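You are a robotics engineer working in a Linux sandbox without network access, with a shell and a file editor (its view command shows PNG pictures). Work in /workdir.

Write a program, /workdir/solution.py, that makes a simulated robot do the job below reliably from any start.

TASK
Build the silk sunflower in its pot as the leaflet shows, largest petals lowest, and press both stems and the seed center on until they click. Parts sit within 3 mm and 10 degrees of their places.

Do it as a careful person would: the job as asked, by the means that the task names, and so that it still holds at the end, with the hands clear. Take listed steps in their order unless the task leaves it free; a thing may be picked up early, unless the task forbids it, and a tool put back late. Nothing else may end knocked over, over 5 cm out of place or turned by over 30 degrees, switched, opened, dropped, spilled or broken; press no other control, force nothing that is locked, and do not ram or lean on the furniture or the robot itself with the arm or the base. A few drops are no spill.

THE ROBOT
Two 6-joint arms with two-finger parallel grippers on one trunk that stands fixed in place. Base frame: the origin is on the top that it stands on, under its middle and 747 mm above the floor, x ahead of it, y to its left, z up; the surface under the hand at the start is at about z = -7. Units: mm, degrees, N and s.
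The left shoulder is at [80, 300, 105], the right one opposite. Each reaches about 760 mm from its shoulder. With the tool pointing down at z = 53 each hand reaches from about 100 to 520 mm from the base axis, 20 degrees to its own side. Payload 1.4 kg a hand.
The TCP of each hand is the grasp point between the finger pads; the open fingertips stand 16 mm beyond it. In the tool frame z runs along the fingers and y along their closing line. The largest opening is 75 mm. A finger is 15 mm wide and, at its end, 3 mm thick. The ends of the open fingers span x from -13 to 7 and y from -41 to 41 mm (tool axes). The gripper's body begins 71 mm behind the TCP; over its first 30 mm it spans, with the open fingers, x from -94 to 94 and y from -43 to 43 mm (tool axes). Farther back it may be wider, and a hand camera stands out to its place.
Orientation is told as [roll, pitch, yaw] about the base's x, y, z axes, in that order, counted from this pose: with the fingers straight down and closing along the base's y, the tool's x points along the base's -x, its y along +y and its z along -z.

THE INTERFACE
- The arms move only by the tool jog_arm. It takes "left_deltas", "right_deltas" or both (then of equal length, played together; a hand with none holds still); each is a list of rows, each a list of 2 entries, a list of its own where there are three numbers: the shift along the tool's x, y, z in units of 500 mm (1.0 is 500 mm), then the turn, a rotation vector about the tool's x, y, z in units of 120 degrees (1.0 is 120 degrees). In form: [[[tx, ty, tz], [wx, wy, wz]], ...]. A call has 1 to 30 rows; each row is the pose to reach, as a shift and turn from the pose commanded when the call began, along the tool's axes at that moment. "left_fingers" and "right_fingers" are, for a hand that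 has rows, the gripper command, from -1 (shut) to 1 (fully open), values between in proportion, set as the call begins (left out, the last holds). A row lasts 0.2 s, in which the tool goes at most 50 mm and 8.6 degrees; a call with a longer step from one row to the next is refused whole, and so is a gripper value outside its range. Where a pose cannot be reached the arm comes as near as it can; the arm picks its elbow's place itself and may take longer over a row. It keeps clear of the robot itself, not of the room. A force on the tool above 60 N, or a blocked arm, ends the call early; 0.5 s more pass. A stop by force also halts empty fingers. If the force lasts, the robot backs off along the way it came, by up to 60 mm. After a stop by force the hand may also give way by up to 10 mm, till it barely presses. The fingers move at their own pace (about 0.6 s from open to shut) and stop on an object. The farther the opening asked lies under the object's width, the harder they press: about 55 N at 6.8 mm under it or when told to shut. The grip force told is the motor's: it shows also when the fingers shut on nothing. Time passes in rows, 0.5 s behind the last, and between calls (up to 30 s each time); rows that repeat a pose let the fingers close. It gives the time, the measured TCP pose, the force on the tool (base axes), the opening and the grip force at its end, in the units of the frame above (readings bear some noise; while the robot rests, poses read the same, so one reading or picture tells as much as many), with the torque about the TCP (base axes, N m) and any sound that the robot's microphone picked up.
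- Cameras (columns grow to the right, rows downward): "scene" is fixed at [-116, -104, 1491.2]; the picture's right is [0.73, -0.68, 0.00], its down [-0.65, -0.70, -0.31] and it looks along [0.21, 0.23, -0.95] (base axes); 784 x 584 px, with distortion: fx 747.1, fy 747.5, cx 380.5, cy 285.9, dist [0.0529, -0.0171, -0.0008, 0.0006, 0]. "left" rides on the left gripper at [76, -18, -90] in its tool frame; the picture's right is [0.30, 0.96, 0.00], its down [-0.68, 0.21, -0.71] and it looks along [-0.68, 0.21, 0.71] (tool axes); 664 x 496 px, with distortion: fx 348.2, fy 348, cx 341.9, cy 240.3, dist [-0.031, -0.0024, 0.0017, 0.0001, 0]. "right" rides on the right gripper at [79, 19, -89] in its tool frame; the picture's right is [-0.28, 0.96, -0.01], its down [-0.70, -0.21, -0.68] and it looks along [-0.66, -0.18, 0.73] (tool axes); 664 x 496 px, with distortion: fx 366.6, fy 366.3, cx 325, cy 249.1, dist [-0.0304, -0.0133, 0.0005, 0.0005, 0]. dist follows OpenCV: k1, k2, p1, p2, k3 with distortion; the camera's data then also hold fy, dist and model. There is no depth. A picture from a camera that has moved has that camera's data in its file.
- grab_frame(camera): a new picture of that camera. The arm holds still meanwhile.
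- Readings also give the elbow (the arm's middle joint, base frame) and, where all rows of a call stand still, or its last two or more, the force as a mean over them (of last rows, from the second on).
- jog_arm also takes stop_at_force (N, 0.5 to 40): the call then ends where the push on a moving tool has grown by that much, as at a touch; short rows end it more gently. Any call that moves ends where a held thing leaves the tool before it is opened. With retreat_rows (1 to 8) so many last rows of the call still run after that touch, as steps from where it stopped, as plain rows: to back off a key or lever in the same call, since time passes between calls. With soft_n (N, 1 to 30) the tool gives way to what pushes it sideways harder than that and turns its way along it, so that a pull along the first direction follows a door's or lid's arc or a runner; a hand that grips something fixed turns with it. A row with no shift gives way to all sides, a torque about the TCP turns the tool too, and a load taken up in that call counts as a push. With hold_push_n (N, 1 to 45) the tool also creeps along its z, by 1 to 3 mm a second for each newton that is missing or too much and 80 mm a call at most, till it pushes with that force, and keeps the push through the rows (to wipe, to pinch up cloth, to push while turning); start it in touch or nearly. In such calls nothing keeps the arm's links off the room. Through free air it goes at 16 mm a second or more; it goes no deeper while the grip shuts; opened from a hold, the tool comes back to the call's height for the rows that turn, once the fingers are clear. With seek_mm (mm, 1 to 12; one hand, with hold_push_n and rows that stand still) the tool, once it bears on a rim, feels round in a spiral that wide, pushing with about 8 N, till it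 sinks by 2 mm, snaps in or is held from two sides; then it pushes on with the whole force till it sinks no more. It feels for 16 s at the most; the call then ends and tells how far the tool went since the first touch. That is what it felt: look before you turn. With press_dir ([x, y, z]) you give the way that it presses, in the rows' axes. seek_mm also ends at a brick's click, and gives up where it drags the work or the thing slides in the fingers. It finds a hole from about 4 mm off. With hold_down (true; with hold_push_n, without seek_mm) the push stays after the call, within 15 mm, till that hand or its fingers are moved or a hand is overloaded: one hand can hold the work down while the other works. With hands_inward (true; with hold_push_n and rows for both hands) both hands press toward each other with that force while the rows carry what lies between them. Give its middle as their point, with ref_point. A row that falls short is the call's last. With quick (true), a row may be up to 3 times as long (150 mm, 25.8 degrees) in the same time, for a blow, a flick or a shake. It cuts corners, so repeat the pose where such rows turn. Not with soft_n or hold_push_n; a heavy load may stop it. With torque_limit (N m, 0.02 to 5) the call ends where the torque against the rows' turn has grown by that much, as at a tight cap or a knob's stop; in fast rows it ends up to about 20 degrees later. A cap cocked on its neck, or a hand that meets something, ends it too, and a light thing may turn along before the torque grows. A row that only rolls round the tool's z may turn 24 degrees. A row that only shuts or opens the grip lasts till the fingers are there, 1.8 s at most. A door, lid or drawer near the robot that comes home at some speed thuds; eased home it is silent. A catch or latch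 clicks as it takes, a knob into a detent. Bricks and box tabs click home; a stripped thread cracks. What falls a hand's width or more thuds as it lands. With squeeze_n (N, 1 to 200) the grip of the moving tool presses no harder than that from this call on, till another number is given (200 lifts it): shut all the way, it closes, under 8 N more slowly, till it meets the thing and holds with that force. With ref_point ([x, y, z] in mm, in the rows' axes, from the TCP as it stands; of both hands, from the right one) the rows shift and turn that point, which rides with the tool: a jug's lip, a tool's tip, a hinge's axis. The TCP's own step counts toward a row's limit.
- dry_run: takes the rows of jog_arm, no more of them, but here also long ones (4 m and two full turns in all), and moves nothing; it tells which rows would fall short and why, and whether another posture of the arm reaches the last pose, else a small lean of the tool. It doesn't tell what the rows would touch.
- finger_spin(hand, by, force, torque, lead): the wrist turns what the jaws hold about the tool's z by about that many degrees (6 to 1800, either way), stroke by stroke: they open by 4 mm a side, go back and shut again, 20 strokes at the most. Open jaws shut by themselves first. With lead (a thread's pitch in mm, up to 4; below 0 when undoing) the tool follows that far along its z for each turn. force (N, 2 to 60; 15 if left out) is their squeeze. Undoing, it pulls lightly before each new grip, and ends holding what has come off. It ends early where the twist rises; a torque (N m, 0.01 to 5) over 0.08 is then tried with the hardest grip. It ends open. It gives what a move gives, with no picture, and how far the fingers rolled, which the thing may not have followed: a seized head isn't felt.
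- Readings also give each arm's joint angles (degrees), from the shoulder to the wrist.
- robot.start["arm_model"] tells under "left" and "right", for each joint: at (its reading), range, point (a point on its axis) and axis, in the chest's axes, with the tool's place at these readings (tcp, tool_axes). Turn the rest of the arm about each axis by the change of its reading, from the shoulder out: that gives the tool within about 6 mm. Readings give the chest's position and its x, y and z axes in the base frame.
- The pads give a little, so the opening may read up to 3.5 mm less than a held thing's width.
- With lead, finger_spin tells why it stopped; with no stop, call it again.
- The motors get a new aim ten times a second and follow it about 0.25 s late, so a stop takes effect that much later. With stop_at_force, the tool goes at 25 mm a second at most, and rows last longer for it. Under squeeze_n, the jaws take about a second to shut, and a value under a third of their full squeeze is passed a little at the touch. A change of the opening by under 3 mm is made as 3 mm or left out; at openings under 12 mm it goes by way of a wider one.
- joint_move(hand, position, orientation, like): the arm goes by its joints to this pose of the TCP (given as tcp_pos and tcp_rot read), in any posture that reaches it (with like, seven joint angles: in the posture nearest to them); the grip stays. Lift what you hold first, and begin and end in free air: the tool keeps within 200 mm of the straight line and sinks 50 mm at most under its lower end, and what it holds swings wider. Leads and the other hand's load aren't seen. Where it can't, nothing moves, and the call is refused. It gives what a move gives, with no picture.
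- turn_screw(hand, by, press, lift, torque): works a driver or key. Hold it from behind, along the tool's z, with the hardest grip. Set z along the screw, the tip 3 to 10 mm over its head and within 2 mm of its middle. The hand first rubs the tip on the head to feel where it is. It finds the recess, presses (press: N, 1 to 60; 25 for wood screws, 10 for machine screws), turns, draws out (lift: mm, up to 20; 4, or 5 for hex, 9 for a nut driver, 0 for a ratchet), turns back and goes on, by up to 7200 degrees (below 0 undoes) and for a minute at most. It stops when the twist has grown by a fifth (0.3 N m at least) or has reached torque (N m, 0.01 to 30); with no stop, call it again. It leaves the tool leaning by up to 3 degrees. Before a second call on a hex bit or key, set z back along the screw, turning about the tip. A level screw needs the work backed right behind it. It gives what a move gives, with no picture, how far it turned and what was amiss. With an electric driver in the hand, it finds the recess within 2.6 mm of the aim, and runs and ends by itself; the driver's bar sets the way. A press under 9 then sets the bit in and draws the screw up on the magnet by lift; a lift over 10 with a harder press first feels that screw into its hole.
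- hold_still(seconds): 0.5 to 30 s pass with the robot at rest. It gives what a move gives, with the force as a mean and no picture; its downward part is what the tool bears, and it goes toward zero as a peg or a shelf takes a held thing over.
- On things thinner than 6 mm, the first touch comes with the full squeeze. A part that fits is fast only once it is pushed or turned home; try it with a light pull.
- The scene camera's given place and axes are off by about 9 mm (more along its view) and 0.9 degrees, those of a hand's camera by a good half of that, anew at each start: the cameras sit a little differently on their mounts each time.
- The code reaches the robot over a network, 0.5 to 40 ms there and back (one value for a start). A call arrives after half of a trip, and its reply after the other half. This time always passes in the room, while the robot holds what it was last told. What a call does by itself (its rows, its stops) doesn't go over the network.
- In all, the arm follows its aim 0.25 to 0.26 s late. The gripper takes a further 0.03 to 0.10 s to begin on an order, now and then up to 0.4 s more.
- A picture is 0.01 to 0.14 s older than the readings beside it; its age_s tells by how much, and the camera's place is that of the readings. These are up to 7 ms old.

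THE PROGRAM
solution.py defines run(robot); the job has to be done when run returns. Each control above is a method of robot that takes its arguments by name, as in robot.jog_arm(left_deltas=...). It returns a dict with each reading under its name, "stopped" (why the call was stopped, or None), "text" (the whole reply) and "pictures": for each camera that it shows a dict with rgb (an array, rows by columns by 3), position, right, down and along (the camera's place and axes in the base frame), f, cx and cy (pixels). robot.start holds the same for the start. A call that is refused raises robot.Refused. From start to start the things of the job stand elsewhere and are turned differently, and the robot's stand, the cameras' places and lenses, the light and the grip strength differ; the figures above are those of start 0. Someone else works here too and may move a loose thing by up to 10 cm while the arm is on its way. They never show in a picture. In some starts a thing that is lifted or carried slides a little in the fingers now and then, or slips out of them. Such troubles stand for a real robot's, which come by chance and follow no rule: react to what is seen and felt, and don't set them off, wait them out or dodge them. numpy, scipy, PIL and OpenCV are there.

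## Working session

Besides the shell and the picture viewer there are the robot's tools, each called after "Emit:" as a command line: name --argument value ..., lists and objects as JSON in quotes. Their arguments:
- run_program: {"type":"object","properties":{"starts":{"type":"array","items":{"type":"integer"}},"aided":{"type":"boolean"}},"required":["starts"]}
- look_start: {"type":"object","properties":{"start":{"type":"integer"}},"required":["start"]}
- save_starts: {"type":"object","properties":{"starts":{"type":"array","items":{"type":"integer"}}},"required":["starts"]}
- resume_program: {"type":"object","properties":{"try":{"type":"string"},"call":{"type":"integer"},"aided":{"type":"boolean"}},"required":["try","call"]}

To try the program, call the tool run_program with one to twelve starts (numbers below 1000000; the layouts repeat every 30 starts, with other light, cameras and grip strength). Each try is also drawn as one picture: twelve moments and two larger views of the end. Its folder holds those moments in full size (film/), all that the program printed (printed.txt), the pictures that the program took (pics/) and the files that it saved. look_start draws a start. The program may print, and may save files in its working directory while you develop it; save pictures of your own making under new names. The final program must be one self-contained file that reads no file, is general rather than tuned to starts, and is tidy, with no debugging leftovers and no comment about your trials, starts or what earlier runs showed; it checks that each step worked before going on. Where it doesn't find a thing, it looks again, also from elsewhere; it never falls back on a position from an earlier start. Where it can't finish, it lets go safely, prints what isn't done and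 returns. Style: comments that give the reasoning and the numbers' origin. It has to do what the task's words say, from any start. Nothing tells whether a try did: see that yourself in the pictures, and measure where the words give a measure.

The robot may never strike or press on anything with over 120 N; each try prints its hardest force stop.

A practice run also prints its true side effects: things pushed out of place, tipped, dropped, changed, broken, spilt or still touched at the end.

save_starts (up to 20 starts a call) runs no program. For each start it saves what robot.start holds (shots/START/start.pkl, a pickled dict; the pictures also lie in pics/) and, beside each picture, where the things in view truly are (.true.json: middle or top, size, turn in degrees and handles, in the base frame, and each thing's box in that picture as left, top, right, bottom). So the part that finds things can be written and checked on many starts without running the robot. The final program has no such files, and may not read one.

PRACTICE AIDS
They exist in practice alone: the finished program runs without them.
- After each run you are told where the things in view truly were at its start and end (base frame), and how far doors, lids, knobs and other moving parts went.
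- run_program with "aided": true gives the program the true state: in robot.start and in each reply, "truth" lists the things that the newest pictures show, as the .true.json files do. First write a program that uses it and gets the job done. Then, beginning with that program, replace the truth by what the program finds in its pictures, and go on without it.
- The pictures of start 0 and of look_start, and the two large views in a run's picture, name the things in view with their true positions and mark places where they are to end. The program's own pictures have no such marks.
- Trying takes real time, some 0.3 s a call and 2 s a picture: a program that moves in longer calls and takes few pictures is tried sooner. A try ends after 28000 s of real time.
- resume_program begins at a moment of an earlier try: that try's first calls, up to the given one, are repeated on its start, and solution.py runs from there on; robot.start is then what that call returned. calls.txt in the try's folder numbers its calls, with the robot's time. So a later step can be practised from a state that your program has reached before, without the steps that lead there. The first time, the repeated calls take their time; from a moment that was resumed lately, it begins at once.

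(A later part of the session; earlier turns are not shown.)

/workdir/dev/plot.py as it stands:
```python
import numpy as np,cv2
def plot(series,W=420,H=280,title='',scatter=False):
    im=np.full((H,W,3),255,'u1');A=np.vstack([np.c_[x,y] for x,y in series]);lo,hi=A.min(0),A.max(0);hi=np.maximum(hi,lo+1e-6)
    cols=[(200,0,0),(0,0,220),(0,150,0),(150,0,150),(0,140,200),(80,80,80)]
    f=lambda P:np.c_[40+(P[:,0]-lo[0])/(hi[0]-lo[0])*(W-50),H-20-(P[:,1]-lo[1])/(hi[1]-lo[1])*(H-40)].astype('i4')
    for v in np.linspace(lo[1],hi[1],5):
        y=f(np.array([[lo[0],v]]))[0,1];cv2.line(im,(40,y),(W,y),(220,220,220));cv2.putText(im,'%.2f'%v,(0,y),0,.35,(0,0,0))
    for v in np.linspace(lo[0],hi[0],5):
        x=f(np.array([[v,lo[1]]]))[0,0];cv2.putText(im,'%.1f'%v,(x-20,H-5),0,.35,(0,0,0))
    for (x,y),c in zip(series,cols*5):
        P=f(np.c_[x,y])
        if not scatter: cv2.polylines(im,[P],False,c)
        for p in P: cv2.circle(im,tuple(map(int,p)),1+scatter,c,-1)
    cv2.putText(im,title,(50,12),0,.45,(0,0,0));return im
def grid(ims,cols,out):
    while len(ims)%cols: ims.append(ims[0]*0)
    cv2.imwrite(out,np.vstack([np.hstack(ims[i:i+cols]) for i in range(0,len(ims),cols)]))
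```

```bash
cd /workdir && cat dev/src/80_pick.py; cat dev/off.py
```

```text
# ---------------------------------------------------------------------------------------------
# Gripping. The closing line is always level. The arm reaches high or far only with its fingers
# leaning forward, and a part keeps that lean from the table to the flower.
# ---------------------------------------------------------------------------------------------
LEANS, BEARINGS = np.r_[-24.0, -12.0, 0:51:5], np.arange(0.0, 360, 10)
TIP_HALF, TIP_LENGTH = 5.9, 15.5  # the corners of a fingertip, from the TCP
SPARE_OPENING = 16.0
# Newtons. Push fits take up to 38 and friction some more; the robot stops at 60.
LASTING_PRESS, HARD_PRESS, MOST_PRESS = 19.0, 46.0, 54.0


def grip_pose(thing, yaw, lean):
    """The tool pose that has the thing's axis on the pads, a little ahead of their lowest corner."""
    tipped = swing(UP, thing.R[:, 2])
    R = tipped @ tool_axes(yaw, lean)
    lean = np.asarray(lean)[..., None]
    way = np.where(lean < 0, -1, 1)
    corner = thing.on_axis(thing.kind.depth) - level(yaw) @ tipped.T * way * (0.4 + 5.5 * (1 - np.abs(lean) / 55) ** 2)
    return corner - way * TIP_HALF * R[..., 0] - TIP_LENGTH * R[..., 2], R


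def strongest_press(arm, q, spot, hand):
    """The push (N) up to which the robot lets the motors aim where they have to."""
    pushes = np.linspace(19, HARD_PRESS, 10)
    allowed = [(joint_room(arm.reading_for(aim)) > 0) & (clearance(arm, aim, hand) > SAFE_GAP)
               for aim in (q + push_offsets(arm.side, q, spot, push) for push in pushes)]
    return np.r_[15, pushes][np.cumprod(allowed, 0).sum(0)]


def ease(arm, thing, rise, without, pressing=False):
    """For each lean and bearing, how well the arm holds the thing there and up to `rise` higher.

    From 0 to 8, by the room left to the joint stops and to things around; below 0 it cannot.
    """
    leans, yaws = (a.ravel() for a in np.meshgrid(LEANS, BEARINGS + thing.facing, indexing="ij"))
    p, R = grip_pose(thing, yaws, leans)
    q, room = zip(*(arm.solve(p + z * UP, R) for z in (0, rise / 2, rise)))
    score = np.minimum(np.min(room, 0) - 2.5, 8.0)
    hand = hand_balls(thing.kind.width + SPARE_OPENING, arm.told_mount[0])
    for postures in q:
        open_ = np.flatnonzero(score > 0)
        if len(open_):
            score[open_] = np.minimum(score[open_], (arm.gaps(postures[open_], hand, without) - SAFE_GAP) * 2)
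    # Upright fingers straight ahead of a well bent arm are steadiest and best calibrated.
    score *= np.clip((q[0][:, 2] - 25) / 35, 0.2, 1) * np.where(steady(arm.side, q[0], 0.25), 1, 0.3)
    score *= 1 - 0.3 * np.abs(wrap(yaws - arm.heading(thing.p))) / 180 - 0.3 * np.abs(leans - 15) / 35
    open_ = np.flatnonzero(score > 0)
    if pressing and len(open_):
        spot = ((thing.p - p)[:, None] @ R)[open_, 0]
        score[open_] *= (strongest_press(arm, q[0][open_], spot, hand) / HARD_PRESS) ** 5
    return score.reshape(len(LEANS), len(BEARINGS))


def lift_for(kind):
    """How far the hand comes and goes straight: past a stem's tip, or till the petals hang free."""
    return max(35.0, kind.depth + 14, 0 if kind in STEMS else 4 - kind.hanging[:, 3].min())


def table_ease(arm, thing, gone=()):
    return ease(arm, thing, lift_for(thing.kind), [thing, *gone])


class Grip:
    """The best way for an arm to take a thing, given its ease here and where the thing is to go."""

    def __init__(self, arm, thing, here, there):
        self.arm, self.thing = arm, thing
        if thing.kind.grips is None:
            both = np.minimum(here, there.max(1, keepdims=True))
        else:
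            off = np.abs(wrap(2 * BEARINGS)) / 2 / thing.kind.grips
            both = np.where(off <= 1, np.minimum(here, there) * (1 - 0.4 * off ** 2), -1.0)
        row, column = np.unravel_index((both + 0.01 * here * (both > 0)).argmax(), both.shape)
        self.score, self.lean, self.yaw = both[row, column], LEANS[row], BEARINGS[column] + thing.facing


def best(grips):
    return max(grips, key=lambda grip: grip.score * grip.arm.favour)


def confirm(arm, thing):
    """A last look: someone may have moved the thing while the hand was on its way.

    Also, the views of a far stretched arm can put the thing too near or too far. Its size in this
    picture tells that to about a millimetre.
    """
    model, views = thing.model.above(-thing.shown), [arm.look()]
    fit = fit_model(model, views, thing.p, thing.R, thing.scale, [0.8, 0.8, 0.3, 0.2, 0.2, 0, 0], 3.5)
    free = fit_model(model, views, thing.p, thing.R, thing.scale, [8.0, 8.0, 8.0, 0.2, 0.2, 0, 0], 10.0)
    if free.share > max(0.8, fit.share + 0.03) and 3.0 < norm(free.p - thing.p) < 15.0:
        fit = free
    elif fit.share < 0.42 or norm(fit.p - thing.p) > (4.5 if fit.share > 0.8 else 3.0):
        raise Missing(thing)
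    thing.p = fit.p


def holds(arm, thing):
    """Whether the opening fits the thing; the pads give by up to 3.5 mm."""
    return -4.5 < arm.width - thing.kind.width * thing.scale < 2.5


def take(grip, rise):
    """Come straight down from `rise` above a thing and shut the fingers on it."""
    arm, thing, kind = grip.arm, grip.thing, grip.thing.kind
    opening = kind.width * thing.scale + SPARE_OPENING
    p, R = grip_pose(thing, grip.yaw, grip.lean)
    spot = R.T @ (thing.p - p)
    arm.approach(p + rise * UP, R, opening + SPARE_OPENING)
    if thing in arm.rig.loose:
        confirm(arm, thing)
    arm.line(thing.p - R @ spot + 14 * UP, R, opening=opening)
    arm.centre(spot, thing.p + 12 * UP, 0.8)
    if not arm.creep(spot, thing.p, 3.0):
        if arm.point(spot)[2] > thing.p[2] + 2.5:
            raise Missing(thing)
        arm.relax()  # fingertips that bear on something jam as they shut
    arm.fingers(0.0, 200.0 if kind in (*STEMS, SEED) else 30.0)
    if not holds(arm, thing):
        arm.fingers(opening)
        raise Missing(thing)
    p, R = arm.pose
    arm.held = held = thing.moved(-R.T @ p, R.T)
    held.p[1] -= held.on_axis(kind.depth)[1]  # the pads have centred it


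def pick(grip):
    arm, thing, kind = grip.arm, grip.thing, grip.thing.kind
    take(grip, lift_for(kind))
    arm.rig.loose.remove(thing)
    arm.source, arm.tries = thing, 0
    if kind in STEMS:  # out of its 29 mm hole, without dragging the block
        arm.creep(arm.held.on_axis(kind.length), thing.on_axis(kind.length) + 32 * thing.R[:, 2], 4.0, 0.5)
    arm.withdraw()
    check_hold(arm)


def check_hold(arm, bumped=False):
    """See how the part sits in the fingers; True if it has turned there.

    One picture cannot tell a shift along its line of sight, so that is left as it was.
    """
    held, view = arm.held, arm.look()
    p, R = view.tool
    part = held.moved(p, R)
    pivot = part.on_axis(part.kind.depth - 3)
    ray = unit(pivot - view.place)
    side = unit(np.cross(ray, part.R[:, 2]))

    def fit_from(tip, turning, search):
        tipped = turn(tip * R[:, 1])
        return fit_model(part.model, [view], pivot + tipped @ (part.p - pivot), tipped @ part.R, part.scale,
                         [0.2, 3.0, 3.0, turning, turning, 0, 0.01], search, 0.0,
                         (pivot, np.stack([ray, side, np.cross(side, ray)], 1)))

    firm, free = fit_from(0, 0.4, 4.0), fit_from(0, 5.0, 4.0)
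    if free.share < 0.7 and (firm.share < 0.5 or norm(firm.p - part.p) > 1.2):
        free = max([free] + [fit_from(tip, 5.0, 12.0) for tip in (0, 8, -8, 18, -18)],
                   key=lambda fit: fit.hits * fit.share)
    # A part that sits still often fits a little better when turned, so that alone proves nothing.
    likely = bumped and free.share > 0.75 and angle_between(free.R[:, 2], part.R[:, 2]) > 3.0
    turned = free.hits > firm.hits * (1.1 if likely else 1.44)
    fit = free if turned else firm
    if not holds(arm, held) or fit.share < 0.4:
        raise Missing(held)
    if turned or norm(fit.p - part.p) > 2.5:
        print("The %s has slid in the fingers." % held.kind.name)
    held.p, held.R = R.T @ (fit.p - p), R.T @ fit.R
    return turned


def placing_pose(arm, target, easy):
    """The tool pose that has the held part upright at the target, from the table of ease there."""
    held = arm.held
    lean = np.degrees(np.arctan2(-held.R[0, 2], -held.R[2, 2]))
    yaw = target.facing - bearing_of(tool_axes(0.0, lean) @ held.R[:, 0])
    if held.kind.grips is None:
        yaw = target.facing + BEARINGS[easy[np.abs(LEANS - lean).argmin()].argmax()]
    R = tool_axes(yaw, lean)
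    R = swing(R @ held.R[:, 2], UP) @ R
    return target.p - R @ held.p, R


def let_go(arm):
    """Open the fingers and draw the hand straight up; gives the part as it was left."""
    arm.relax()
    thing = arm.held.moved(*arm.pose)
    arm.fingers(thing.kind.width * thing.scale + SPARE_OPENING)
    arm.held = None
    arm.withdraw()
    return thing


def put_down(arm, place):
    """Lower the held part until the table bears it; a ring may stay standing on its drooped petals."""
    kind = place.kind
    p, R = placing_pose(arm, place, table_ease(arm, place))
    arm.approach(p + lift_for(kind) * UP, R)
    end, goal = arm.held.on_axis(kind.length), place.on_axis(kind.length)
    if kind in STEMS:
        goal = at_height(enter(arm, place.on_axis(kind.tall - BLOCK.tall), sum(ASIDES, [])), goal[2])
    arm.creep(end, goal - 0.5 * UP, 4.0)
    arm.rig.loose.append(unsettled(place) if kind in RINGS else place)
    let_go(arm)


def free_places(rig, thing, count):
    """Places for a part with room round them, among points that are known to be on the table."""
    solids, places = rig.solids(without=[thing]), []
    for _ in range(1500):
        point = rig.rng.dirichlet(np.ones(3)) @ rig.rng.choice(rig.places, 3)
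        place = Thing(thing.kind, at_height(point, rig.table + thing.kind.tall * rig.scale),
                      turn([0, 0, rig.rng.uniform(0, 360)]), rig.scale)
        if len(places) < count and norm(point - rig.flower[0].middle) > 160 and all(
                distance_to(solids, at_height(post.place, post.low + 5)) > post.radius + 16 for post in place.solids()):
            places.append(place)
    return places


def put_back(arm):
    """Set the held part down where it came from, or elsewhere if it has turned too far in the fingers for that."""
    source = arm.source
    hand = hand_balls(source.kind.width + SPARE_OPENING, arm.told_mount[0])

    def room_at(place):
        p, R = placing_pose(arm, place, table_ease(arm, place))
        q, room = arm.solve(np.array([p, p + lift_for(place.kind) * UP]), np.array([R, R]))
        return min(*room, *arm.gaps(q, hand, [place]), 0.5 if place.kind in STEMS else 6.0)  # a stem needs its hole

    put_down(arm, max([source] + free_places(arm.rig, source, 30), key=room_at))


def set_aside(rig, thing, onward):
    """Move a part to a place from which an arm can take it on; `onward` is each arm's ease at its goal."""
    here, choices = {arm: table_ease(arm, thing) for arm in rig.arms}, []
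    for place in free_places(rig, thing, 40):
        there = {arm: table_ease(arm, place, [thing]) for arm in rig.arms}
        first = best(Grip(arm, thing, here[arm], there[arm]) for arm in rig.arms)
        second = best(Grip(arm, place, there[arm], onward[arm]) for arm in rig.arms)
        if min(first.score, second.score) > 0:
            choices.append((first.score * second.score, first.arm, place))
    if not choices:
        raise Cramped("no way to take the %s" % thing.kind.name)
    _, arm, place = max(choices, key=lambda choice: choice[0])
    print("Setting the %s down elsewhere, for a better grip." % thing.kind.name)
    fetch(rig.use(arm), thing, table_ease(arm, place, [thing]))
    put_down(arm, place)


def fetch(arm, thing, there):
    measure(arm, thing)
    grip = Grip(arm, thing, table_ease(arm, thing), there)
    if grip.score <= 0:
        raise Cramped("the %s arm has no grip on the %s" % (arm.name, thing.kind.name))
    note(thing.kind.name, arm.name, "score %.1f lean %d yaw %.0f" % (grip.score, grip.lean, grip.yaw))
    pick(grip)
"""offline helpers: load the sources and replay a log"""
import glob,sys,os,types
sys.path.insert(0,'/workdir/dev')
for f in ['/workdir/dev/devkit.py']+sorted(glob.glob('/workdir/dev/src/[1-8]*.py')): exec(compile(open(f).read(),f,'exec'))
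from plot import plot,grid
np.set_printoptions(suppress=True,precision=2,linewidth=220)
def replay(run):
    log=pickle.load(open(run+'/log.pkl','rb'))
    rig=Rig(types.SimpleNamespace(start=log[0][2])); views=[]
    for k,(name,kw,rep,tag) in enumerate(log):
        if name=='grab_frame':
            c=kw['camera'];v=View(rep['pictures'][c],None if c=='scene' else rig.arms[list(SIDES).index(c)]);v.tag=tag;v.call=k;v.truth=rep.get('truth');views.append(v)
            if c!='scene': v.fused=v.arm.reading.copy()
        elif 'left_tcp_pos' in rep:
            rig.note(rep)
            for a in rig.arms:
                if a.name+'_deltas' in kw:
                    p0,R0=a.command;poses=[(p0+R0@np.array(t)*500,R0@turn(np.array(w)*120)) for t,w in kw[a.name+'_deltas']]
                    J=inverse(a.side,*map(np.array,zip(*poses)))
                    for q in J: a.play=np.where(np.abs(J[-1]-q)>1.5,PLAY*np.sign(q-J[-1]),a.play)
                    p,R=poses[-1];p1,R1=forward(a.side,a.reading);a.command=p+.1*(p1-p),turn(.1*turn_of(R1@R.T))@R
    return rig,views,log

def cached(run):
    """replayed and calibrated old-format run"""
    f=run+'/cal.pkl';rig,V,log=replay(run)
    if os.path.exists(f): st=pickle.load(open(f,'rb'))
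    else:
        pts=calibrate(rig.arms,[v for v in V if v.tag=='cal']);print(run,np.median(DEBUG['err']).round(3),DEBUG['x'][:,12:].ravel())
        st=[(a.offset,a.tilt,a.sag,a.mount) for a in rig.arms],pts;pickle.dump(st,open(f,'wb'))
    for a,x in zip(rig.arms,st[0]): a.offset,a.tilt,a.sag,a.mount=x
    for v in V:
        if v.arm: v.relocate()
    rig.specks=st[1]
    return rig,V,log[0][2]['truth']
RUNS=[os.path.dirname(f) for f in sorted(glob.glob('/workdir/runs/01[01]*/ba.pkl'))]

def load(run):
    d=pickle.load(open(run+'/dump.pkl','rb'));rig=Rig(types.SimpleNamespace(start=d['log'][0][2]));V=[]
    for a,x in zip(rig.arms,d['cal']): a.offset,a.tilt,a.sag,a.mount=x
    for r in d['views']:
        a=r['arm'] and rig.arms[list(SIDES).index(r['arm'])]
        if a: a.play,a.width=r['play'],r['width']
        v=View(dict(r['picture'],rgb=cv2.imread(run+'/v%03d.png'%len(V))[...,::-1]),a);v.index=len(V);v.tag,v.call=r['tag'],r['call'];V.append(v)
    return rig,V,d

def track(run,first,last,spot=(0,0,10),step=1):
    """print the tool's way between two calls"""
    rig,V,d=load(run)
    for a in rig.arms: a.play=np.zeros(6)
    for k,(name,kw,rep,tag) in enumerate(d['log']):
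        if 'left_tcp_pos' not in rep or k==0: continue
        rig.note(rep)
        for a in rig.arms:
            if a.name+'_deltas' in kw:
                p0,R0=a.command;t,w=kw[a.name+'_deltas'][-1];a.command=p0+R0@np.array(t)*500,R0@turn(np.array(w)*120)
                if len(kw[a.name+'_deltas'])>8:
                    (p,R),(p1,R1)=a.command,forward(a.side,a.reading);a.command=p+.1*(p1-p),turn(.1*turn_of(R1@R.T))@R
                if first<=k<=last and k%step==0: print(k,a.name[0],a.point(np.array(spot,float)).round(1),'lag',a.lag.round(1),'F',a.force,'w',a.width)

def show(run,calls,out='viz/a.jpg',cols=3,k=.8,cam=None):
    """pictures taken at these calls (or in ranges), upright"""
    d=pickle.load(open(run+'/dump.pkl','rb'));ims=[]
    for i,r in enumerate(d['views']):
        if any(r['call']==c if np.isscalar(c) else c[0]<=r['call']<=c[1] for c in calls):
            im=cv2.imread(run+'/v%03d.png'%i);im=np.ascontiguousarray(im[::-1,::-1]) if r['arm'] else cv2.resize(im,(664,496))
            cv2.putText(im,'%s %d'%(run[-7:],r['call']),(4,20),0,.7,(0,0,255),2);ims.append(cv2.resize(im,None,fx=k,fy=k,interpolation=cv2.INTER_AREA))
    return ims
def sheet(ims,cols=3,out='viz/a.jpg'):
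    ims=list(ims)+[ims[0]*0]*(-len(ims)%cols);cv2.imwrite(out,np.vstack([np.hstack(ims[i:i+cols]) for i in range(0,len(ims),cols)]))

def truths(run):
    d=pickle.load(open(run+'/dump.pkl','rb'))
    return [(k,rep['truth']) for k,(name,kw,rep,tag) in enumerate(d['log']) if rep.get('truth')]
def history(run,key,first=0,last=99999,tol=1.0):
    """print a thing's true place whenever it changes"""
    old={}
    for k,T in truths(run):
        for t in T:
            if key in t['name'] and first<=k<=last:
                x=np.r_[t['centre'],t['yaw']];n=t.get('id',t['name'])
                if all(np.abs(x-o).max()>tol for o in old.get(n,[])[-2:]): print(k,t['name'][:14],t['centre'],t['size'],t['yaw'],t.get('foot_top_z'));old.setdefault(n,[]).append(x)

def held_history(run,tol=1.6):
    """true place of whatever is between the fingers, in the tool frame (as read), when it changes"""
    rig,V,d=load(run);old=None
    for k,(name,kw,rep,tag) in enumerate(d['log']):
        if 'left_tcp_pos' not in rep or k==0 or not rep.get('truth'): continue
        rig.note(rep)
        for a in rig.arms:
            if rep[a.name+'_grasp_force']>8 and a.width>3:
                p,R=a.pose;t=min(rep['truth'],key=lambda t:norm(t['centre']-p)*(1 if old and t['name']==old[0] else 3));x=(t['centre']-p)@R
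                yield k,t,x,R,a.width,rep[a.name+'_grasp_force'];old=(t['name'],x)
def fitims(run,ids):
    out=[]
    for i in ids:
        im=cv2.imread(run+'/fits%d.jpg'%(i//48));j=i%48;out.append(im[j//8*200:j//8*200+200,j%8*200:j%8*200+200])
    return out

class Stop(Exception): pass
class NoRobot:
    Refused=KeyError;n=0
    def __getattr__(s,n):
        def f(**kw): raise Stop(n)
        return f
def snap(run,call=None):
    S=pickle.load(open('runs/'+run+'/snaps.pkl','rb'));return thaw(S[max(k for k in S if call is None or k<=call)],NoRobot())
def why(arm,q,hand=None,without=()):
    """the nearest things to a posture"""
    rig=arm.rig;hand=arm.hand() if hand is None else hand;m,r=arm_balls(arm,q,hand);m=m[0];c=len(hand);o=rig.other(arm);om,orr=o.balls(o.q)
    N=[('stand%d'%i,s) for i,s in enumerate(STAND)]+[('guard%d'%i,s) for i,s in enumerate(GUARD)]+list(rig.fixed.items())+[('other',Balls(om,orr+12))]+[(t.kind.name,s) for t in rig.loose+rig.flower+rig.unchecked if t not in without for s in t.solids()]+list(zip(('table','wall'),rig.bounds(without)))
    L=[((s.distance(m)-r).min(),n,(s.distance(m)-r).argmin()) for n,s in N]+[((norm(m[:c,None]-m[None,-5:])-r[:c,None]-r[-5:]).min(),'own',0),(Post(arm.foot,85,60,170).distance(m[0])-r[0],'camshoulder',0)]
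    return ' '.join('%s#%d:%.0f'%(n,b,g) for g,n,b in sorted(L)[:4])
note=lambda *a:None

def cmdtrack(run,first,last):
    """commanded against read tool place"""
    d=pickle.load(open('runs/'+run+'/dump.pkl','rb'));rig=Rig(types.SimpleNamespace(start=d['log'][0][2]))
    for k,(name,kw,rep,tag) in enumerate(d['log']):
        if 'left_tcp_pos' not in rep or k==0: continue
        rig.note(rep)
        for a in rig.arms:
            if a.name+'_deltas' in kw:
                p0,R0=a.command;rows=kw[a.name+'_deltas'];t,w=rows[-1];a.command=p0+R0@np.array(t)*500,R0@turn(np.array(w)*120);dp=a.command[0]-p0
                if len(rows)>8:
                    (p,R),(p1,R1)=a.command,forward(a.side,a.reading);a.command=p+.1*(p1-p),turn(.1*turn_of(R1@R.T))@R
                if first<=k<=last: print(k,len(rows),'dcmd',dp.round(1),'cz %.1f'%a.command[0][2],forward(a.side,a.reading)[0].round(1),'q',a.reading[1:4].round(1),'lag',a.lag[1:4].round(1),'F',a.force)

def entry(run,at,first,last,key,pegkey,step=1):
    """the held part's end against the peg, as thought and as true"""
    R=snap(run,at);arm=[a for a in R.arms if a.held is not None][0];end=arm.held.on_axis(arm.held.kind.length);peg=peg_of(R.flower).p
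    rig,V,d=load('runs/'+run)
    for a in rig.arms: a.play=np.zeros(6)
    for k,(name,kw,rep,tag) in enumerate(d['log']):
        if 'left_tcp_pos' not in rep or k==0: continue
        rig.note(rep)
        for a in rig.arms:
            if a.name+'_deltas' in kw:
                p0,R0=a.command;t,w=kw[a.name+'_deltas'][-1];a.command=p0+R0@np.array(t)*500,R0@turn(np.array(w)*120)
                if len(kw[a.name+'_deltas'])>8:
                    (p,R),(p1,R1)=a.command,forward(a.side,a.reading);a.command=p+.1*(p1-p),turn(.1*turn_of(R1@R.T))@R
                if first<=k<=last and k%step==0:
                    T=[[t for t in rep.get('truth',[]) if n in t['name']] for n in (key,pegkey)];s=''
                    if all(T): t=min(T[0],key=lambda t:norm(t['centre']-a.pose[0]));s='true %s tilt %s peg %s'%((np.array(t['centre'])-T[1][0]['centre']).astype(int),t['tilt'],np.int0(T[1][0]['centre'][:2]) if hasattr(np,'int0') else np.array(T[1][0]['centre'][:2],int))
                    print(k,(a.point(end)-peg).round(1),'lag',a.lag[1:4].round(1),'F',a.force.round().astype(int),s)

class LazyViews:
    def __init__(s,run,rig,d): s.run,s.rig,s.d=run,rig,d
    def __len__(s): return len(s.d['views'])
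    def __getitem__(s,i):
        r=s.d['views'][i];a=r['arm'] and s.rig.arms[list(SIDES).index(r['arm'])]
        if a: a.play,a.width=r['play'],r['width']
        v=View(dict(r['picture'],rgb=cv2.imread(s.run+'/v%03d.png'%i)[...,::-1]),a);v.index=i;v.call=r['call'];return v
    def at(s,a,b): return [s[i] for i,r in enumerate(s.d['views']) if a<=r['call']<=b]
def load(run):
    d=pickle.load(open(run+'/dump.pkl','rb'));rig=Rig(types.SimpleNamespace(start=d['log'][0][2]))
    for a,x in zip(rig.arms,d['cal']): a.offset,a.tilt,a.sag,a.mount=x
    for a,x in zip(rig.arms,d.get('shifts',[])): a.shift=x
    return rig,LazyViews(run,rig,d),d

def handcrop(v,k=2.0,size=300,label=''):
    px=v.pixels(v.tool[0]+v.tool[1]@[0,0,12]);M=np.array([[-k,0,size/2+k*px[0]],[0,-k,size/2+k*px[1]]]);im=cv2.warpAffine(np.ascontiguousarray(v.rgb[...,::-1]),M,(size,size),flags=cv2.INTER_CUBIC);im=(255*(im/255.)**.7).astype('u1')
    cv2.putText(im,'%s %d w%.1f'%(label,v.call,v.width),(2,12),0,.45,(0,0,255));return im
def _rays(s,px):
    xy=s.flat(px);return unit(np.concatenate([xy,np.ones_like(xy[...,:1])],-1)@s.axes.T)
View.rays=_rays

def picview(run,n,arm,width):
    """a view from a run without a dump"""
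    f='runs/%s/pics/%03d_%s'%(run,n,arm.name);arm.width=width;arm.play=np.zeros(6)
    v=View(dict(json.load(open(f+'.json')),rgb=cv2.imread(f+'.png')[...,::-1]),arm);v.call=n;return v

def lags(run,at,first,last,snaprun=None):
    """lags from a snapshot on"""
    rig=snap(snaprun or run,at);d=pickle.load(open('runs/'+run+'/dump.pkl','rb'))
    for k,(name,kw,rep,tag) in enumerate(d['log']):
        if k<=at or k>last or name!='jog_arm': continue
        rig.note(rep)
        for a in rig.arms:
            if a.name+'_deltas' in kw:
                p0,R0=a.command;rows=kw[a.name+'_deltas'];t,w=rows[-1];a.command=p0+R0@np.array(t)*500,R0@turn(np.array(w)*120)
                if k>=first: print(k,len(rows),a.pose[0].round(1),'dcmd',(a.command[0]-p0).round(1),'lag',a.lag.round(1),'F',a.force.round().astype(int),(rep['stopped'] or '')[:60])
```

```bash
cd /workdir && ls runs/054_start124/pics | grep png | tr '\n' ' ' | head -c 3000; echo; grep -n "grab" runs/054_start124/calls.txt | head -5; cat runs/054_start124/pics/020_*.json | head -c 900; echo; sed -n 1,5p runs/054_start124/calls.txt | cut -c1-250
```

```text
000_left.png 000_right.png 000_scene.png 006_scene.png 008_left.png 010_left.png 013_left.png 015_left.png 018_left.png 020_left.png 023_left.png 025_left.png 028_left.png 030_left.png 033_left.png 035_left.png 038_left.png 040_left.png 043_left.png 045_left.png 046_scene.png 050_right.png 052_right.png 054_right.png 057_right.png 059_right.png 062_right.png 064_right.png 067_right.png 069_right.png 071_right.png 074_right.png 076_right.png 079_right.png 081_right.png 084_right.png 086_right.png 087_scene.png 092_left.png 098_right.png 101_right.png 106_left.png 109_left.png 111_left.png 115_right.png 119_left.png 121_left.png 125_right.png 127_right.png 130_right.png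 134_left.png 137_left.png 141_right.png 145_left.png 148_right.png 150_right.png 153_right.png 155_right.png 157_right.png 159_right.png 161_right.png 183_right.png 186_right.png 188_right.png 247_right.png 249_right.png 252_right.png 254_right.png 256_right.png 268_right.png 272_right.png 274_right.png 315_right.png 320_right.png 323_right.png 327_left.png 329_left.png 331_left.png 333_left.png 335_left.png 338_left.png 351_left.png 353_left.png 355_left.png 415_left.png 420_left.png 422_left.png 424_left.png 426_left.png 429_left.png 442_left.png 444_left.png 446_left.png 482_left.png 487_left.png 489_left.png 495_right.png 497_right.png 499_right.png 501_right.png 503_right.png 531_right.png 533_right.png 535_right.png 594_right.png 596_right.png 600_left.png 602_left.png 604_left.png 606_left.png 608_left.png 627_left.png 629_left.png 631_left.png 666_left.png 671_left.png 673_left.png 677_right.png 679_right.png 681_right.png 683_right.png 685_right.png 699_right.png 702_right.png 704_right.png 753_right.png 758_right.png 760_right.png 764_left.png 766_left.png 769_left.png 771_left.png 773_left.png 788_left.png 790_left.png 792_left.png 832_left.png 837_left.png 840_left.png 842_left.png 844_left.png 846_left.png 861_left.png 863_left.png 865_left.png 897_left.png 903_left.png 905_left.png 908_right.png 910_right.png 912_right.png 914_right.png 916_right.png 928_right.png 930_right.png 932_right.png 978_right.png 980_right.png 
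5:5 11.2 s grab_frame
7:7 13.0 s grab_frame
9:9 15.5 s grab_frame
11:11 18.3 s grab_frame
13:13 21.4 s grab_frame
{"position": [261.7, 110.5, 171.7], "right": [0.299, 0.9348, -0.1918], "down": [0.0576, 0.1829, 0.9814], "along": [0.9525, -0.3044, 0.0008], "f": 359.8, "cx": 328.8, "cy": 237.2, "fy": 359.7, "dist": [-0.0386, -0.0202, -0.0004, 0.0004, 0], "model": "radial", "age_s": 0.041}
1 2.4 s jog_arm
2 4.7 s jog_arm
3 7.0 s jog_arm
4 11.1 s jog_arm
5 11.2 s grab_frame
```

```bash
cd /workdir && cat dev/src/74_survey.py dev/src/66_spot.py
```

```text
# ---------------------------------------------------------------------------------------------
# Looking the table over from above
# ---------------------------------------------------------------------------------------------
TALL_THINGS, FLAT_THINGS = 122.0, 25.0  # headroom while the pot or the stems are unknown, or only other parts
LEAFLET_SIDE = np.array([570.0, -70.0, 120.0])  # across the table, where a leaflet stands to be read


def high_postures(arm):
    """Many safe postures well over the table, with their tool poses."""
    rng, count = arm.rig.rng, 6000
    headings = rng.uniform(-105, 105, count)
    p = arm.foot + level(headings) * rng.uniform(130, 450, (count, 1)) + rng.uniform(150, 350, (count, 1)) * UP
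    R = tool_axes(headings + rng.uniform(-100, 100, count), rng.uniform(-25, 50, count))
    R = R @ turn(rng.uniform([-20, 0, -30], [20, 0, 30], (count, 3)))
    q, room = arm.solve(p, R)
    good = np.flatnonzero((room > 6) & upright_enough(q) & steady(arm.side, q))
    good = good[np.concatenate([arm.gaps(q[chunk], arm.hand(FULL_OPENING)) > 38 for chunk in np.array_split(good, 10)])]
    if not len(good):
        raise Trouble("no room over the table for the %s arm" % arm.name)
    return q[good], p[good], R[good]


def varied_views(arm, middle, count):
    """Pictures that all look toward one place, with the joints as different as can be."""
    q, p, R = high_postures(arm)
    toward = (unit(middle - p - R @ arm.mount[0]) * (R @ arm.mount[1][:, 2])).sum(1)
    q, chosen = q[np.argsort(-np.minimum(toward, np.cos(np.radians(33))), kind="stable")[:6 * count]], [0]
    while len(chosen) < count:
        chosen.append(norm(q[:, None] - q[chosen]).min(1).argmax())
    views = []
    while chosen:
        nearest = chosen.pop(norm((q[chosen] - arm.q) * JOINT_STRIDE).argmin())
        with suppress(Trouble):  # one picture fewer does no harm
            arm.travel(q[nearest], FULL_OPENING, margin=35)
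            views.append(arm.look())
    return views


def leaflet_box(specks, rng):
    """The leaflet's printed face holds most of the specks. Its bare rim is 25 mm wide, its prop 165 deep."""
    near = specks[np.all((specks > [280, -900, 25]) & (specks < [1000, 900, 330]), 1)]
    if len(near) < 60:
        raise Trouble("the leaflet was not seen")
    a, b, c = near[rng.integers(len(near), size=(3, 300))]
    normals = np.cross(b - a, c - a)
    on = np.abs(near @ normals.T - (a * normals).sum(1)) < 4 * norm(normals)
    face = near[on[:, on.sum(0).argmax()]]
    inward = np.linalg.svd(face - face.mean(0), full_matrices=False)[2][2]
    inward *= np.sign(inward[0])
    across = unit(np.cross(UP, inward))
    axes = np.stack([inward, across, np.cross(inward, across)], 1)
    low, high = np.sort(face @ axes, 0)[[1, -2]] + [[0, -38, -150], [165, 38, 22]]
    return Box(axes @ (low + high) / 2, axes, (high - low) / 2)


def first_look(rig):
    """Calibrate the arms, find the leaflet and take hints from the scene camera.

    Nothing is known yet, so the table counts as full: things up to 115 mm high anywhere, the
    leaflet leaning back from about the hands' starting line, and the wall just beside the left
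    arm's foot plate.
    """
    rig.headroom = TALL_THINGS
    scenes = [View(rig.robot.start["pictures"]["scene"])]
    rig.fixed = {"leaflet": Box([600, -145, 55], turn([0, 22, 0]), [185, 605, 165]),
                 "scene camera": Balls(scenes[0].place[None], np.array([90.0]))}
    middles, radii = rig.arms[0].balls(rig.arms[0].q)
    rig.widen(max(440.0, (middles[:, 1] + radii).max() + 10))
    for arm in rig.arms:
        p, _ = arm.pose
        with suppress(Trouble):  # back from the leaflet; an arm that stops short goes on from there
            arm.line(p - 60 * level(arm.heading(p)) + 50 * UP, tool_axes(arm.heading(p), 10))
            rig.retire(arm)
    views = []
    for count in (16, 10, 10):
        try:
            for arm in rig.arms:
                scenes.append(View(rig.picture("scene")))
                views += varied_views(rig.use(arm), LEAFLET_SIDE, count)
            rig.fixed["leaflet"] = leaflet_box(calibrate(rig.arms, views), rig.rng)
            break
        except Trouble as trouble:
            print("More pictures are needed:", trouble)
    else:
        raise Trouble("the arms could not be calibrated")
    scenes.append(View(rig.picture("scene")))
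    rig.grey = {arm: grey_of([view for view in views + scenes if view.arm is arm]) for arm in (*rig.arms, None)}
    for scene in scenes:
        take_in(rig, scene, [])


def overview(rig, points, weights):
    """A picture from above of as many of the points as can be, and how well it shows each (0 to 1)."""
    choices = []
    for arm in rig.arms:
        q, p, R = (column[:700] for column in high_postures(arm))
        places = (p + R @ arm.mount[0])[:, None]
        # Near and steep is best.
        sight = (in_frame(arm, (points - p[:, None]) @ R, 6.0) * unit(places - points)[..., 2] ** 2
                 * np.minimum(380 / norm(places - points), 1))
        for k in np.argsort(-sight @ weights)[:max(1500 // len(points), 5)]:
            clear = sight[k] * in_sight(places[k], points, rig.solids(arm))
            choices.append((clear @ weights * (1.15 if arm is rig.working else 1), arm, q[k], clear))
    _, arm, q, clear = max(choices, key=lambda choice: choice[0])
    rig.use(arm).travel(q, FULL_OPENING, margin=35)
    return arm.look(), clear


def lacking(rig, kinds):
    known = [thing.kind for thing in rig.loose + rig.flower]
    return {kind for kind in kinds if known.count(kind) < kinds.count(kind)}


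def unsettled(thing):
    """A fallen part may lean on another; a ring that has hung stands up to 25 mm higher, on its petals."""
    thing.p, thing.doubt, thing.lean = thing.p + (12 if thing.kind in RINGS else 4) * UP, 30.0, 8.0
    return thing


def nearness(thing, others):
    """How far a thing lies from those of the others that it could be taken for; 130 mm stands for none."""
    alike = [other for other in others if other.kind in LOOK_ALIKE[thing.kind]]
    return np.array([norm(thing.middle - other.middle) for other in alike] + [130.0])


def take_in(rig, view, kinds, need=0.0):
    """Note what a picture shows: sure things of the kinds that are asked for, and hints.

    The scene camera's place is off by centimetres, and seen aslant a part's height stretches its
    outline; so only a hand camera's steep view of a whole thing is sure, unless close looks there
    have come to nothing. As the `need` grows from 0 to 1, less will do.
    """
    hints = []
    for match in spot(view, rig.grey[view.arm], rig.table, rig.scale, rig.solids(view.arm)):
        thing, kind = match.thing, match.thing.kind
        if view.arm is not None and match.score > 0.7 and kind not in (SEED, BLOCK):  # brown may be a shadow
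            rig.widen(thing.p[1] + kind.reach + 30)  # the room goes on that far at least
        if nearness(thing, rig.loose).min() < 30:
            continue
        sure = (view.arm is not None and unit(view.place - thing.p)[2] > 0.66 - 0.15 * need
                and match.whole > 0.85 - 0.4 * need and np.sum(nearness(thing, rig.missed) < 110) < 2 + int(4 * need))
        fallen = lacking(rig, kinds) & rig.fallen & LOOK_ALIKE[kind]
        if kind in RINGS and fallen:  # it may stand on its drooped petals, which hides its size
            kind = fallen.pop()
            thing = Thing(kind, thing.p, thing.R, thing.scale)
        elif match.score < (0.78 if kind in fallen else 0.86) - 0.15 * need:
            sure = False
        if not sure or kind not in lacking(rig, kinds):
            hints.append(thing)
            continue
        (rig.flower if kind is POT else rig.loose).append(unsettled(thing) if kind in rig.fallen else thing)
        if kind is BLOCK:
            rig.loose += [stem_in(thing, hole, LOWER) for hole in STEM_HOLES]  # until they are told apart
    rig.hints = hints + rig.hints


def search(rig, kinds):
    """Look until things of all these kinds are known: where there are hints, else all over the table."""
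    around = np.array([radius * level(a) for radius in (25, 70, 115) for a in range(0, 360, 45)])
    cells = MAP[::7, ::7].reshape(-1, 3)
    cells = cells[np.min([norm(cells - arm.foot) for arm in rig.arms], 0) < 700]
    seen, tried = np.zeros(len(cells)), []
    for need in np.linspace(0, 1, 50):
        wanted = lacking(rig, kinds)
        if not wanted:
            return

        def news(hint):
            """Most for a hint apart from known things and in front of the robot; less after each look at it."""
            looks = sum(norm(hint.middle - place) < 40 for place in tried)
            return (nearness(hint, rig.loose).min() * 0.4 ** looks * bool(LOOK_ALIKE[hint.kind] & wanted)
                    - norm(hint.middle - [300, 0, 0]) / 100)

        if max(map(news, rig.hints), default=0) < 32:
            take_in(rig, View(rig.picture("scene")), kinds)
        hint = max(rig.hints, key=news, default=None)
        if hint is not None and news(hint) >= 32:
            tried.append(hint.middle)
            view, _ = overview(rig, at_height(hint.middle, hint.p[2]) + around, np.repeat([3.0, 3.0, 1.0], 8))
        else:
            view, clear = overview(rig, cells, np.exp(-4 * seen))
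            seen += clear
            tried = tried[1:]  # in time, each hint gets another look
        take_in(rig, view, kinds, need)
    if lacking(rig, kinds):
        raise Lost("not found: " + ", ".join(kind.name for kind in lacking(rig, kinds)))


def stem_in(block, hole, kind):
    return Thing(kind, block.p + block.scale * (block.R @ hole + (kind.tall - BLOCK.tall) * UP), np.eye(3), block.scale)


def nearest_arm(rig, thing):
    """The arm that has a thing nearest to the middle of its reach."""
    return rig.use(min(rig.arms, key=lambda arm: (abs(norm(thing.middle - arm.foot) - 330) + 100) / arm.favour))


def tell_stems(rig, block):
    """See which of the stems that still wait stands in which hole."""
    arm, guessed = nearest_arm(rig, block), [thing for thing in rig.loose if thing.kind in STEMS]
    kinds = [kind for kind in ORDER[len(rig.flower):] if kind in STEMS]
    ways = [[stem_in(block, hole, kind) for hole, kind in zip(holes, kinds)]
            for holes in (STEM_HOLES, STEM_HOLES[::-1])]
    views, scores = [], np.zeros(2)
    while len(views) < 2 or np.ptp(scores) < 0.3:
        if len(views) == 4:
            raise Missing(block)
        views.append(look_at(arm, block.p + 32 * UP, (42.0, 34.0), 190.0, 30.0, views, guessed))
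        scores += [np.mean([fit_thing(stem, views[-1:], 10.0).share for stem in way]) for way in ways]
    rig.loose = [thing for thing in rig.loose if thing not in guessed] + ways[scores.argmax()]


def take_stock(rig):
    """Find whatever is still needed and not known. The tall things come first, for the arms' sake."""
    if not rig.sized:
        search(rig, [POT, BLOCK])
        rig.headroom, pot = FLAT_THINGS, rig.flower[0]
        measure(nearest_arm(rig, pot), pot, 3, sizing=True)
        rig.scale, rig.table, rig.sized = pot.scale, pot.p[2] - POT.tall * pot.scale, True
        for thing in rig.loose:
            thing.scale, thing.p[2] = rig.scale, rig.table + thing.kind.tall * rig.scale
    search(rig, [kind for kind in ORDER if kind not in STEMS] + [BLOCK] * (UPPER in ORDER[len(rig.flower):]))
    rig.headroom, rig.hints = 0.0, []
    if len(rig.waiting(LOWER)) == 2:
        tell_stems(rig, rig.waiting(BLOCK)[0])
    if not rig.waiting(ORDER[len(rig.flower)]):
        raise Lost("the %s has fallen over" % ORDER[len(rig.flower)].name)
    rig.places += [thing.middle for thing in rig.loose + rig.flower[:1]]


# ---------------------------------------------------------------------------------------------
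# Spotting: a picture is laid flat on the table, and each part's outline is tried on its colour.
# ---------------------------------------------------------------------------------------------
CELL, FINE = 10.0, 2.5  # mm; what is hidden is worked out on the coarse map, shapes on the fine one
MAP = np.stack(np.meshgrid(np.arange(-150, 801, CELL), np.arange(-1000, 1001, CELL), [0.0], indexing="ij"), -1)[:, :, 0]


def disc(radius, x=0.0):
    return x, 0, x, 0, radius


# For each colour: hue and saturation (with the table as grey), the heights between which it is
# seen, the overlap that a true match has, and the outlines of the things of that colour as
# strokes: from x, y to x, y, and half the width.
COLOURS = [((56, 88), (0.28, 0.85), (63.5,), 0.89, {POT: (disc(45.5),)}),
           ((12, 46), (0.22, 0.72), (3.0, 32.0), 0.72, {BLOCK: tuple((-48, y, 48, y, 14.5) for y in (-14, 0, 14))}),
           ((-28, 46), (0.27, 0.85), (2.0, 14.0), 0.92, {SEED: (disc(24.5),)}),
           ((28, 58), (0.72, 1.0), (4.0,), 0.94, {LARGE: (disc(67),), MIDDLE: (disc(56.5),), SMALL: (disc(45.5),)}),
           ((-28, 11), (0.36, 1.0), (7.0,), 0.62,
            {BOW: (disc(14), (-36, 0, 36, 0, 11), (0, 0, 20, -34, 6), (0, 0, -20, -34, 6))}),
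           ((88, 155), (0.26, 1.0), (7.0,), 0.82,
            {CALYX: (disc(38),), LEAF: (disc(13), (0, 0, 85, 0, 6), disc(26, 47), disc(19, 62), disc(12, 74))})]
LOOK_ALIKE = {kind: set(kinds) for kinds in [STEMS] + [colour[-1] for colour in COLOURS] for kind in kinds}


def grey_of(views):
    """The colour that a camera gives the grey table: the brighter half of what lies between the arms."""
    cells = MAP[25:55:2, 70:131:2].reshape(-1, 3)
    pixels = [view.pixels(cells[view.shows(cells)]).round().astype(int) for view in views]
    colours = np.vstack([cv2.blur(view.rgb, (3, 3))[at[:, 1], at[:, 0]] for view, at in zip(views, pixels)])
    return np.median(colours[colours.min(1) >= np.median(colours.min(1))], 0)


def has_colour(colours, grey, kind):
    """Whether a picture's colours are those of a kind of part."""
    (first, last), (pale, full) = next(colour[:2] for colour in COLOURS if kind in colour[-1])
    hue, saturation, _ = cv2.split(cv2.cvtColor(colours / np.float32(grey), cv2.COLOR_RGB2HSV))
    return ((hue - first) % 360 < last - first) & (saturation > pale) & (saturation <= full)


def in_sight(eye, points, solids):
    """Whether no solid stands between the eye and points on the table; flat things do not count."""
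    sight = (eye - points)[..., None, :]
    passing = points[..., None, :] + np.minimum(np.arange(0.0, 480, 16), norm(sight))[..., None] * unit(sight)
    return np.all((distance_to(solids, passing) > 7) | (passing[..., 2] < points[..., None, 2] + 26), -1)


def finer(coarse):
    return cv2.resize(coarse.astype(np.float32), None, fx=CELL / FINE, fy=CELL / FINE)


def colour_map(view, mask, heights, solids):
    """Fine maps of where the colour is, and of where it could have been seen."""
    on, seen = 1.0, 1.0
    for z in heights:
        points = MAP + z * UP
        pixels, shown = view.pixels(points), view.shows(points) & (unit(view.place - points)[..., 2] > 0.2)
        coloured = cv2.remap(mask, finer(pixels), None, cv2.INTER_LINEAR) > 0.5
        near = shown & ndimage.maximum_filter(coloured[2::4, 2::4], 13)
        for cells in np.array_split(np.argwhere(near), near.sum() // 1000 + 1):
            shown[tuple(cells.T)] = in_sight(view.place, points[tuple(cells.T)], solids)
        on, seen = on * coloured, seen * (finer(shown) > 0.99)
    # Closing fills the gaps between the sepals, in the bow's loops and behind the stems.
    on = cv2.morphologyEx(np.float32(on * seen), cv2.MORPH_CLOSE, cv2.getStructuringElement(cv2.MORPH_ELLIPSE, (5, 5)))
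    return np.float32(on * seen), np.float32(seen)


@lru_cache(maxsize=1000)
def stencils(strokes, facing, scale):
    """An outline's inside and a band round it, on the fine map, with the origin in the middle."""
    strokes = np.array(strokes, float) * scale
    steps = np.arange(-44, 45) * FINE
    points = np.stack(np.meshgrid(steps, steps, indexing="ij"), -1) @ turn([0, 0, facing])[:2, :2]
    start, run = strokes[:, :2], strokes[:, 2:4] - strokes[:, :2]
    off = points[:, :, None] - start
    along = np.clip((off * run).sum(-1) / ((run ** 2).sum(1) + 1e-9), 0, 1)
    out = (norm(off - along[..., None] * run) - strokes[:, 4]).min(-1)
    return np.float32(out <= 0), np.float32((out > 0) & (out < 14))


def matches(on, seen, strokes, scale):
    """The best places of one outline on a piece of the map: cell, facing, overlap, share in sight."""
    facings = np.arange(0.0, 360, 6) if len(strokes) > 1 else np.zeros(1)
    overlaps, wholes = [], []
    for facing in facings:
        inside, band = stencils(strokes, facing, scale)
        hit, spill, shown, around = (cv2.filter2D(a, -1, b, borderType=cv2.BORDER_CONSTANT)
                                     for a in (on, seen) for b in (inside, band))
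        overlaps.append(hit / (0.3 * inside.sum() + 0.7 * shown + spill))
        wholes.append((shown + around) / (inside.sum() + band.sum()))
    overlap, turned = np.max(overlaps, 0), np.argmax(overlaps, 0)
    return [(np.array([i, j]), facings[turned[i, j]], overlap[i, j], wholes[turned[i, j]][i, j])
            for i, j in np.argwhere((overlap > 0.35) & (overlap == ndimage.maximum_filter(overlap, 15)))]


class Sighting:
    """A thing in one picture: its overlap against a true match's, and the share of it in sight."""

    def __init__(self, thing, score, whole):
        self.thing, self.score, self.whole = thing, score, whole


def spot(view, grey, table, scale, solids):
    """What a picture seems to show, the best match first."""
    found = []
    for _, _, heights, usual, outlines in COLOURS:
        mask = np.float32(has_colour(view.smooth, grey, next(iter(outlines))))
        on, seen = colour_map(view, mask, table + scale * np.array(heights), solids)
        for patch in ndimage.find_objects(ndimage.label(cv2.blur(on, (15, 15)) > 0.25)[0]):
            window = tuple(slice(max(s.start - 24, 0), s.stop + 24) for s in patch)
            for kind, strokes in outlines.items():
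                for cell, facing, overlap, whole in matches(on[window], seen[window], strokes, scale):
                    place = MAP[0, 0, :2] + FINE * (cell + [s.start for s in window] + 0.5) - CELL / 2
                    thing = Thing(kind, at_height(place, table + scale * kind.tall), turn([0, 0, facing]), scale)
                    found.append(Sighting(thing, overlap / usual, whole))
    kept = []  # outlines compete for a place
    for match in sorted(found, key=lambda match: -match.score):
        if match.score > 0.6 and all(norm(match.thing.middle - other.thing.middle) > 55 for other in kept):
            kept.append(match)
    return kept
```

```bash
cd /workdir && cat > dev/pv.py <<'EOF'
import sys,glob,cv2,numpy as np
run=sys.argv[1];cols=int(sys.argv[2]);k=float(sys.argv[3]);ims=[]
for n in sys.argv[4:]:
    f=glob.glob('runs/%s/pics/%03d_*.png'%(run,int(n)))[0];im=cv2.imread(f)
    im=np.ascontiguousarray(im[::-1,::-1]) if 'scene' not in f else cv2.resize(im,(664,496))
    cv2.putText(im,f.split('/')[-1][:-4],(4,22),0,.8,(0,0,255),2);ims.append(cv2.resize(im,None,fx=k,fy=k,interpolation=cv2.INTER_AREA))
ims+=[ims[0]*0]*(-len(ims)%cols)
cv2.imwrite('viz/a.jpg',np.vstack([np.hstack(ims[i:i+cols]) for i in range(0,len(ims),cols)]))
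EOF
python3 dev/pv.py 054_start124 3 0.7 252 254 256 272 274 315 320 323 327 329 420 487
```

```text
(no output)
```

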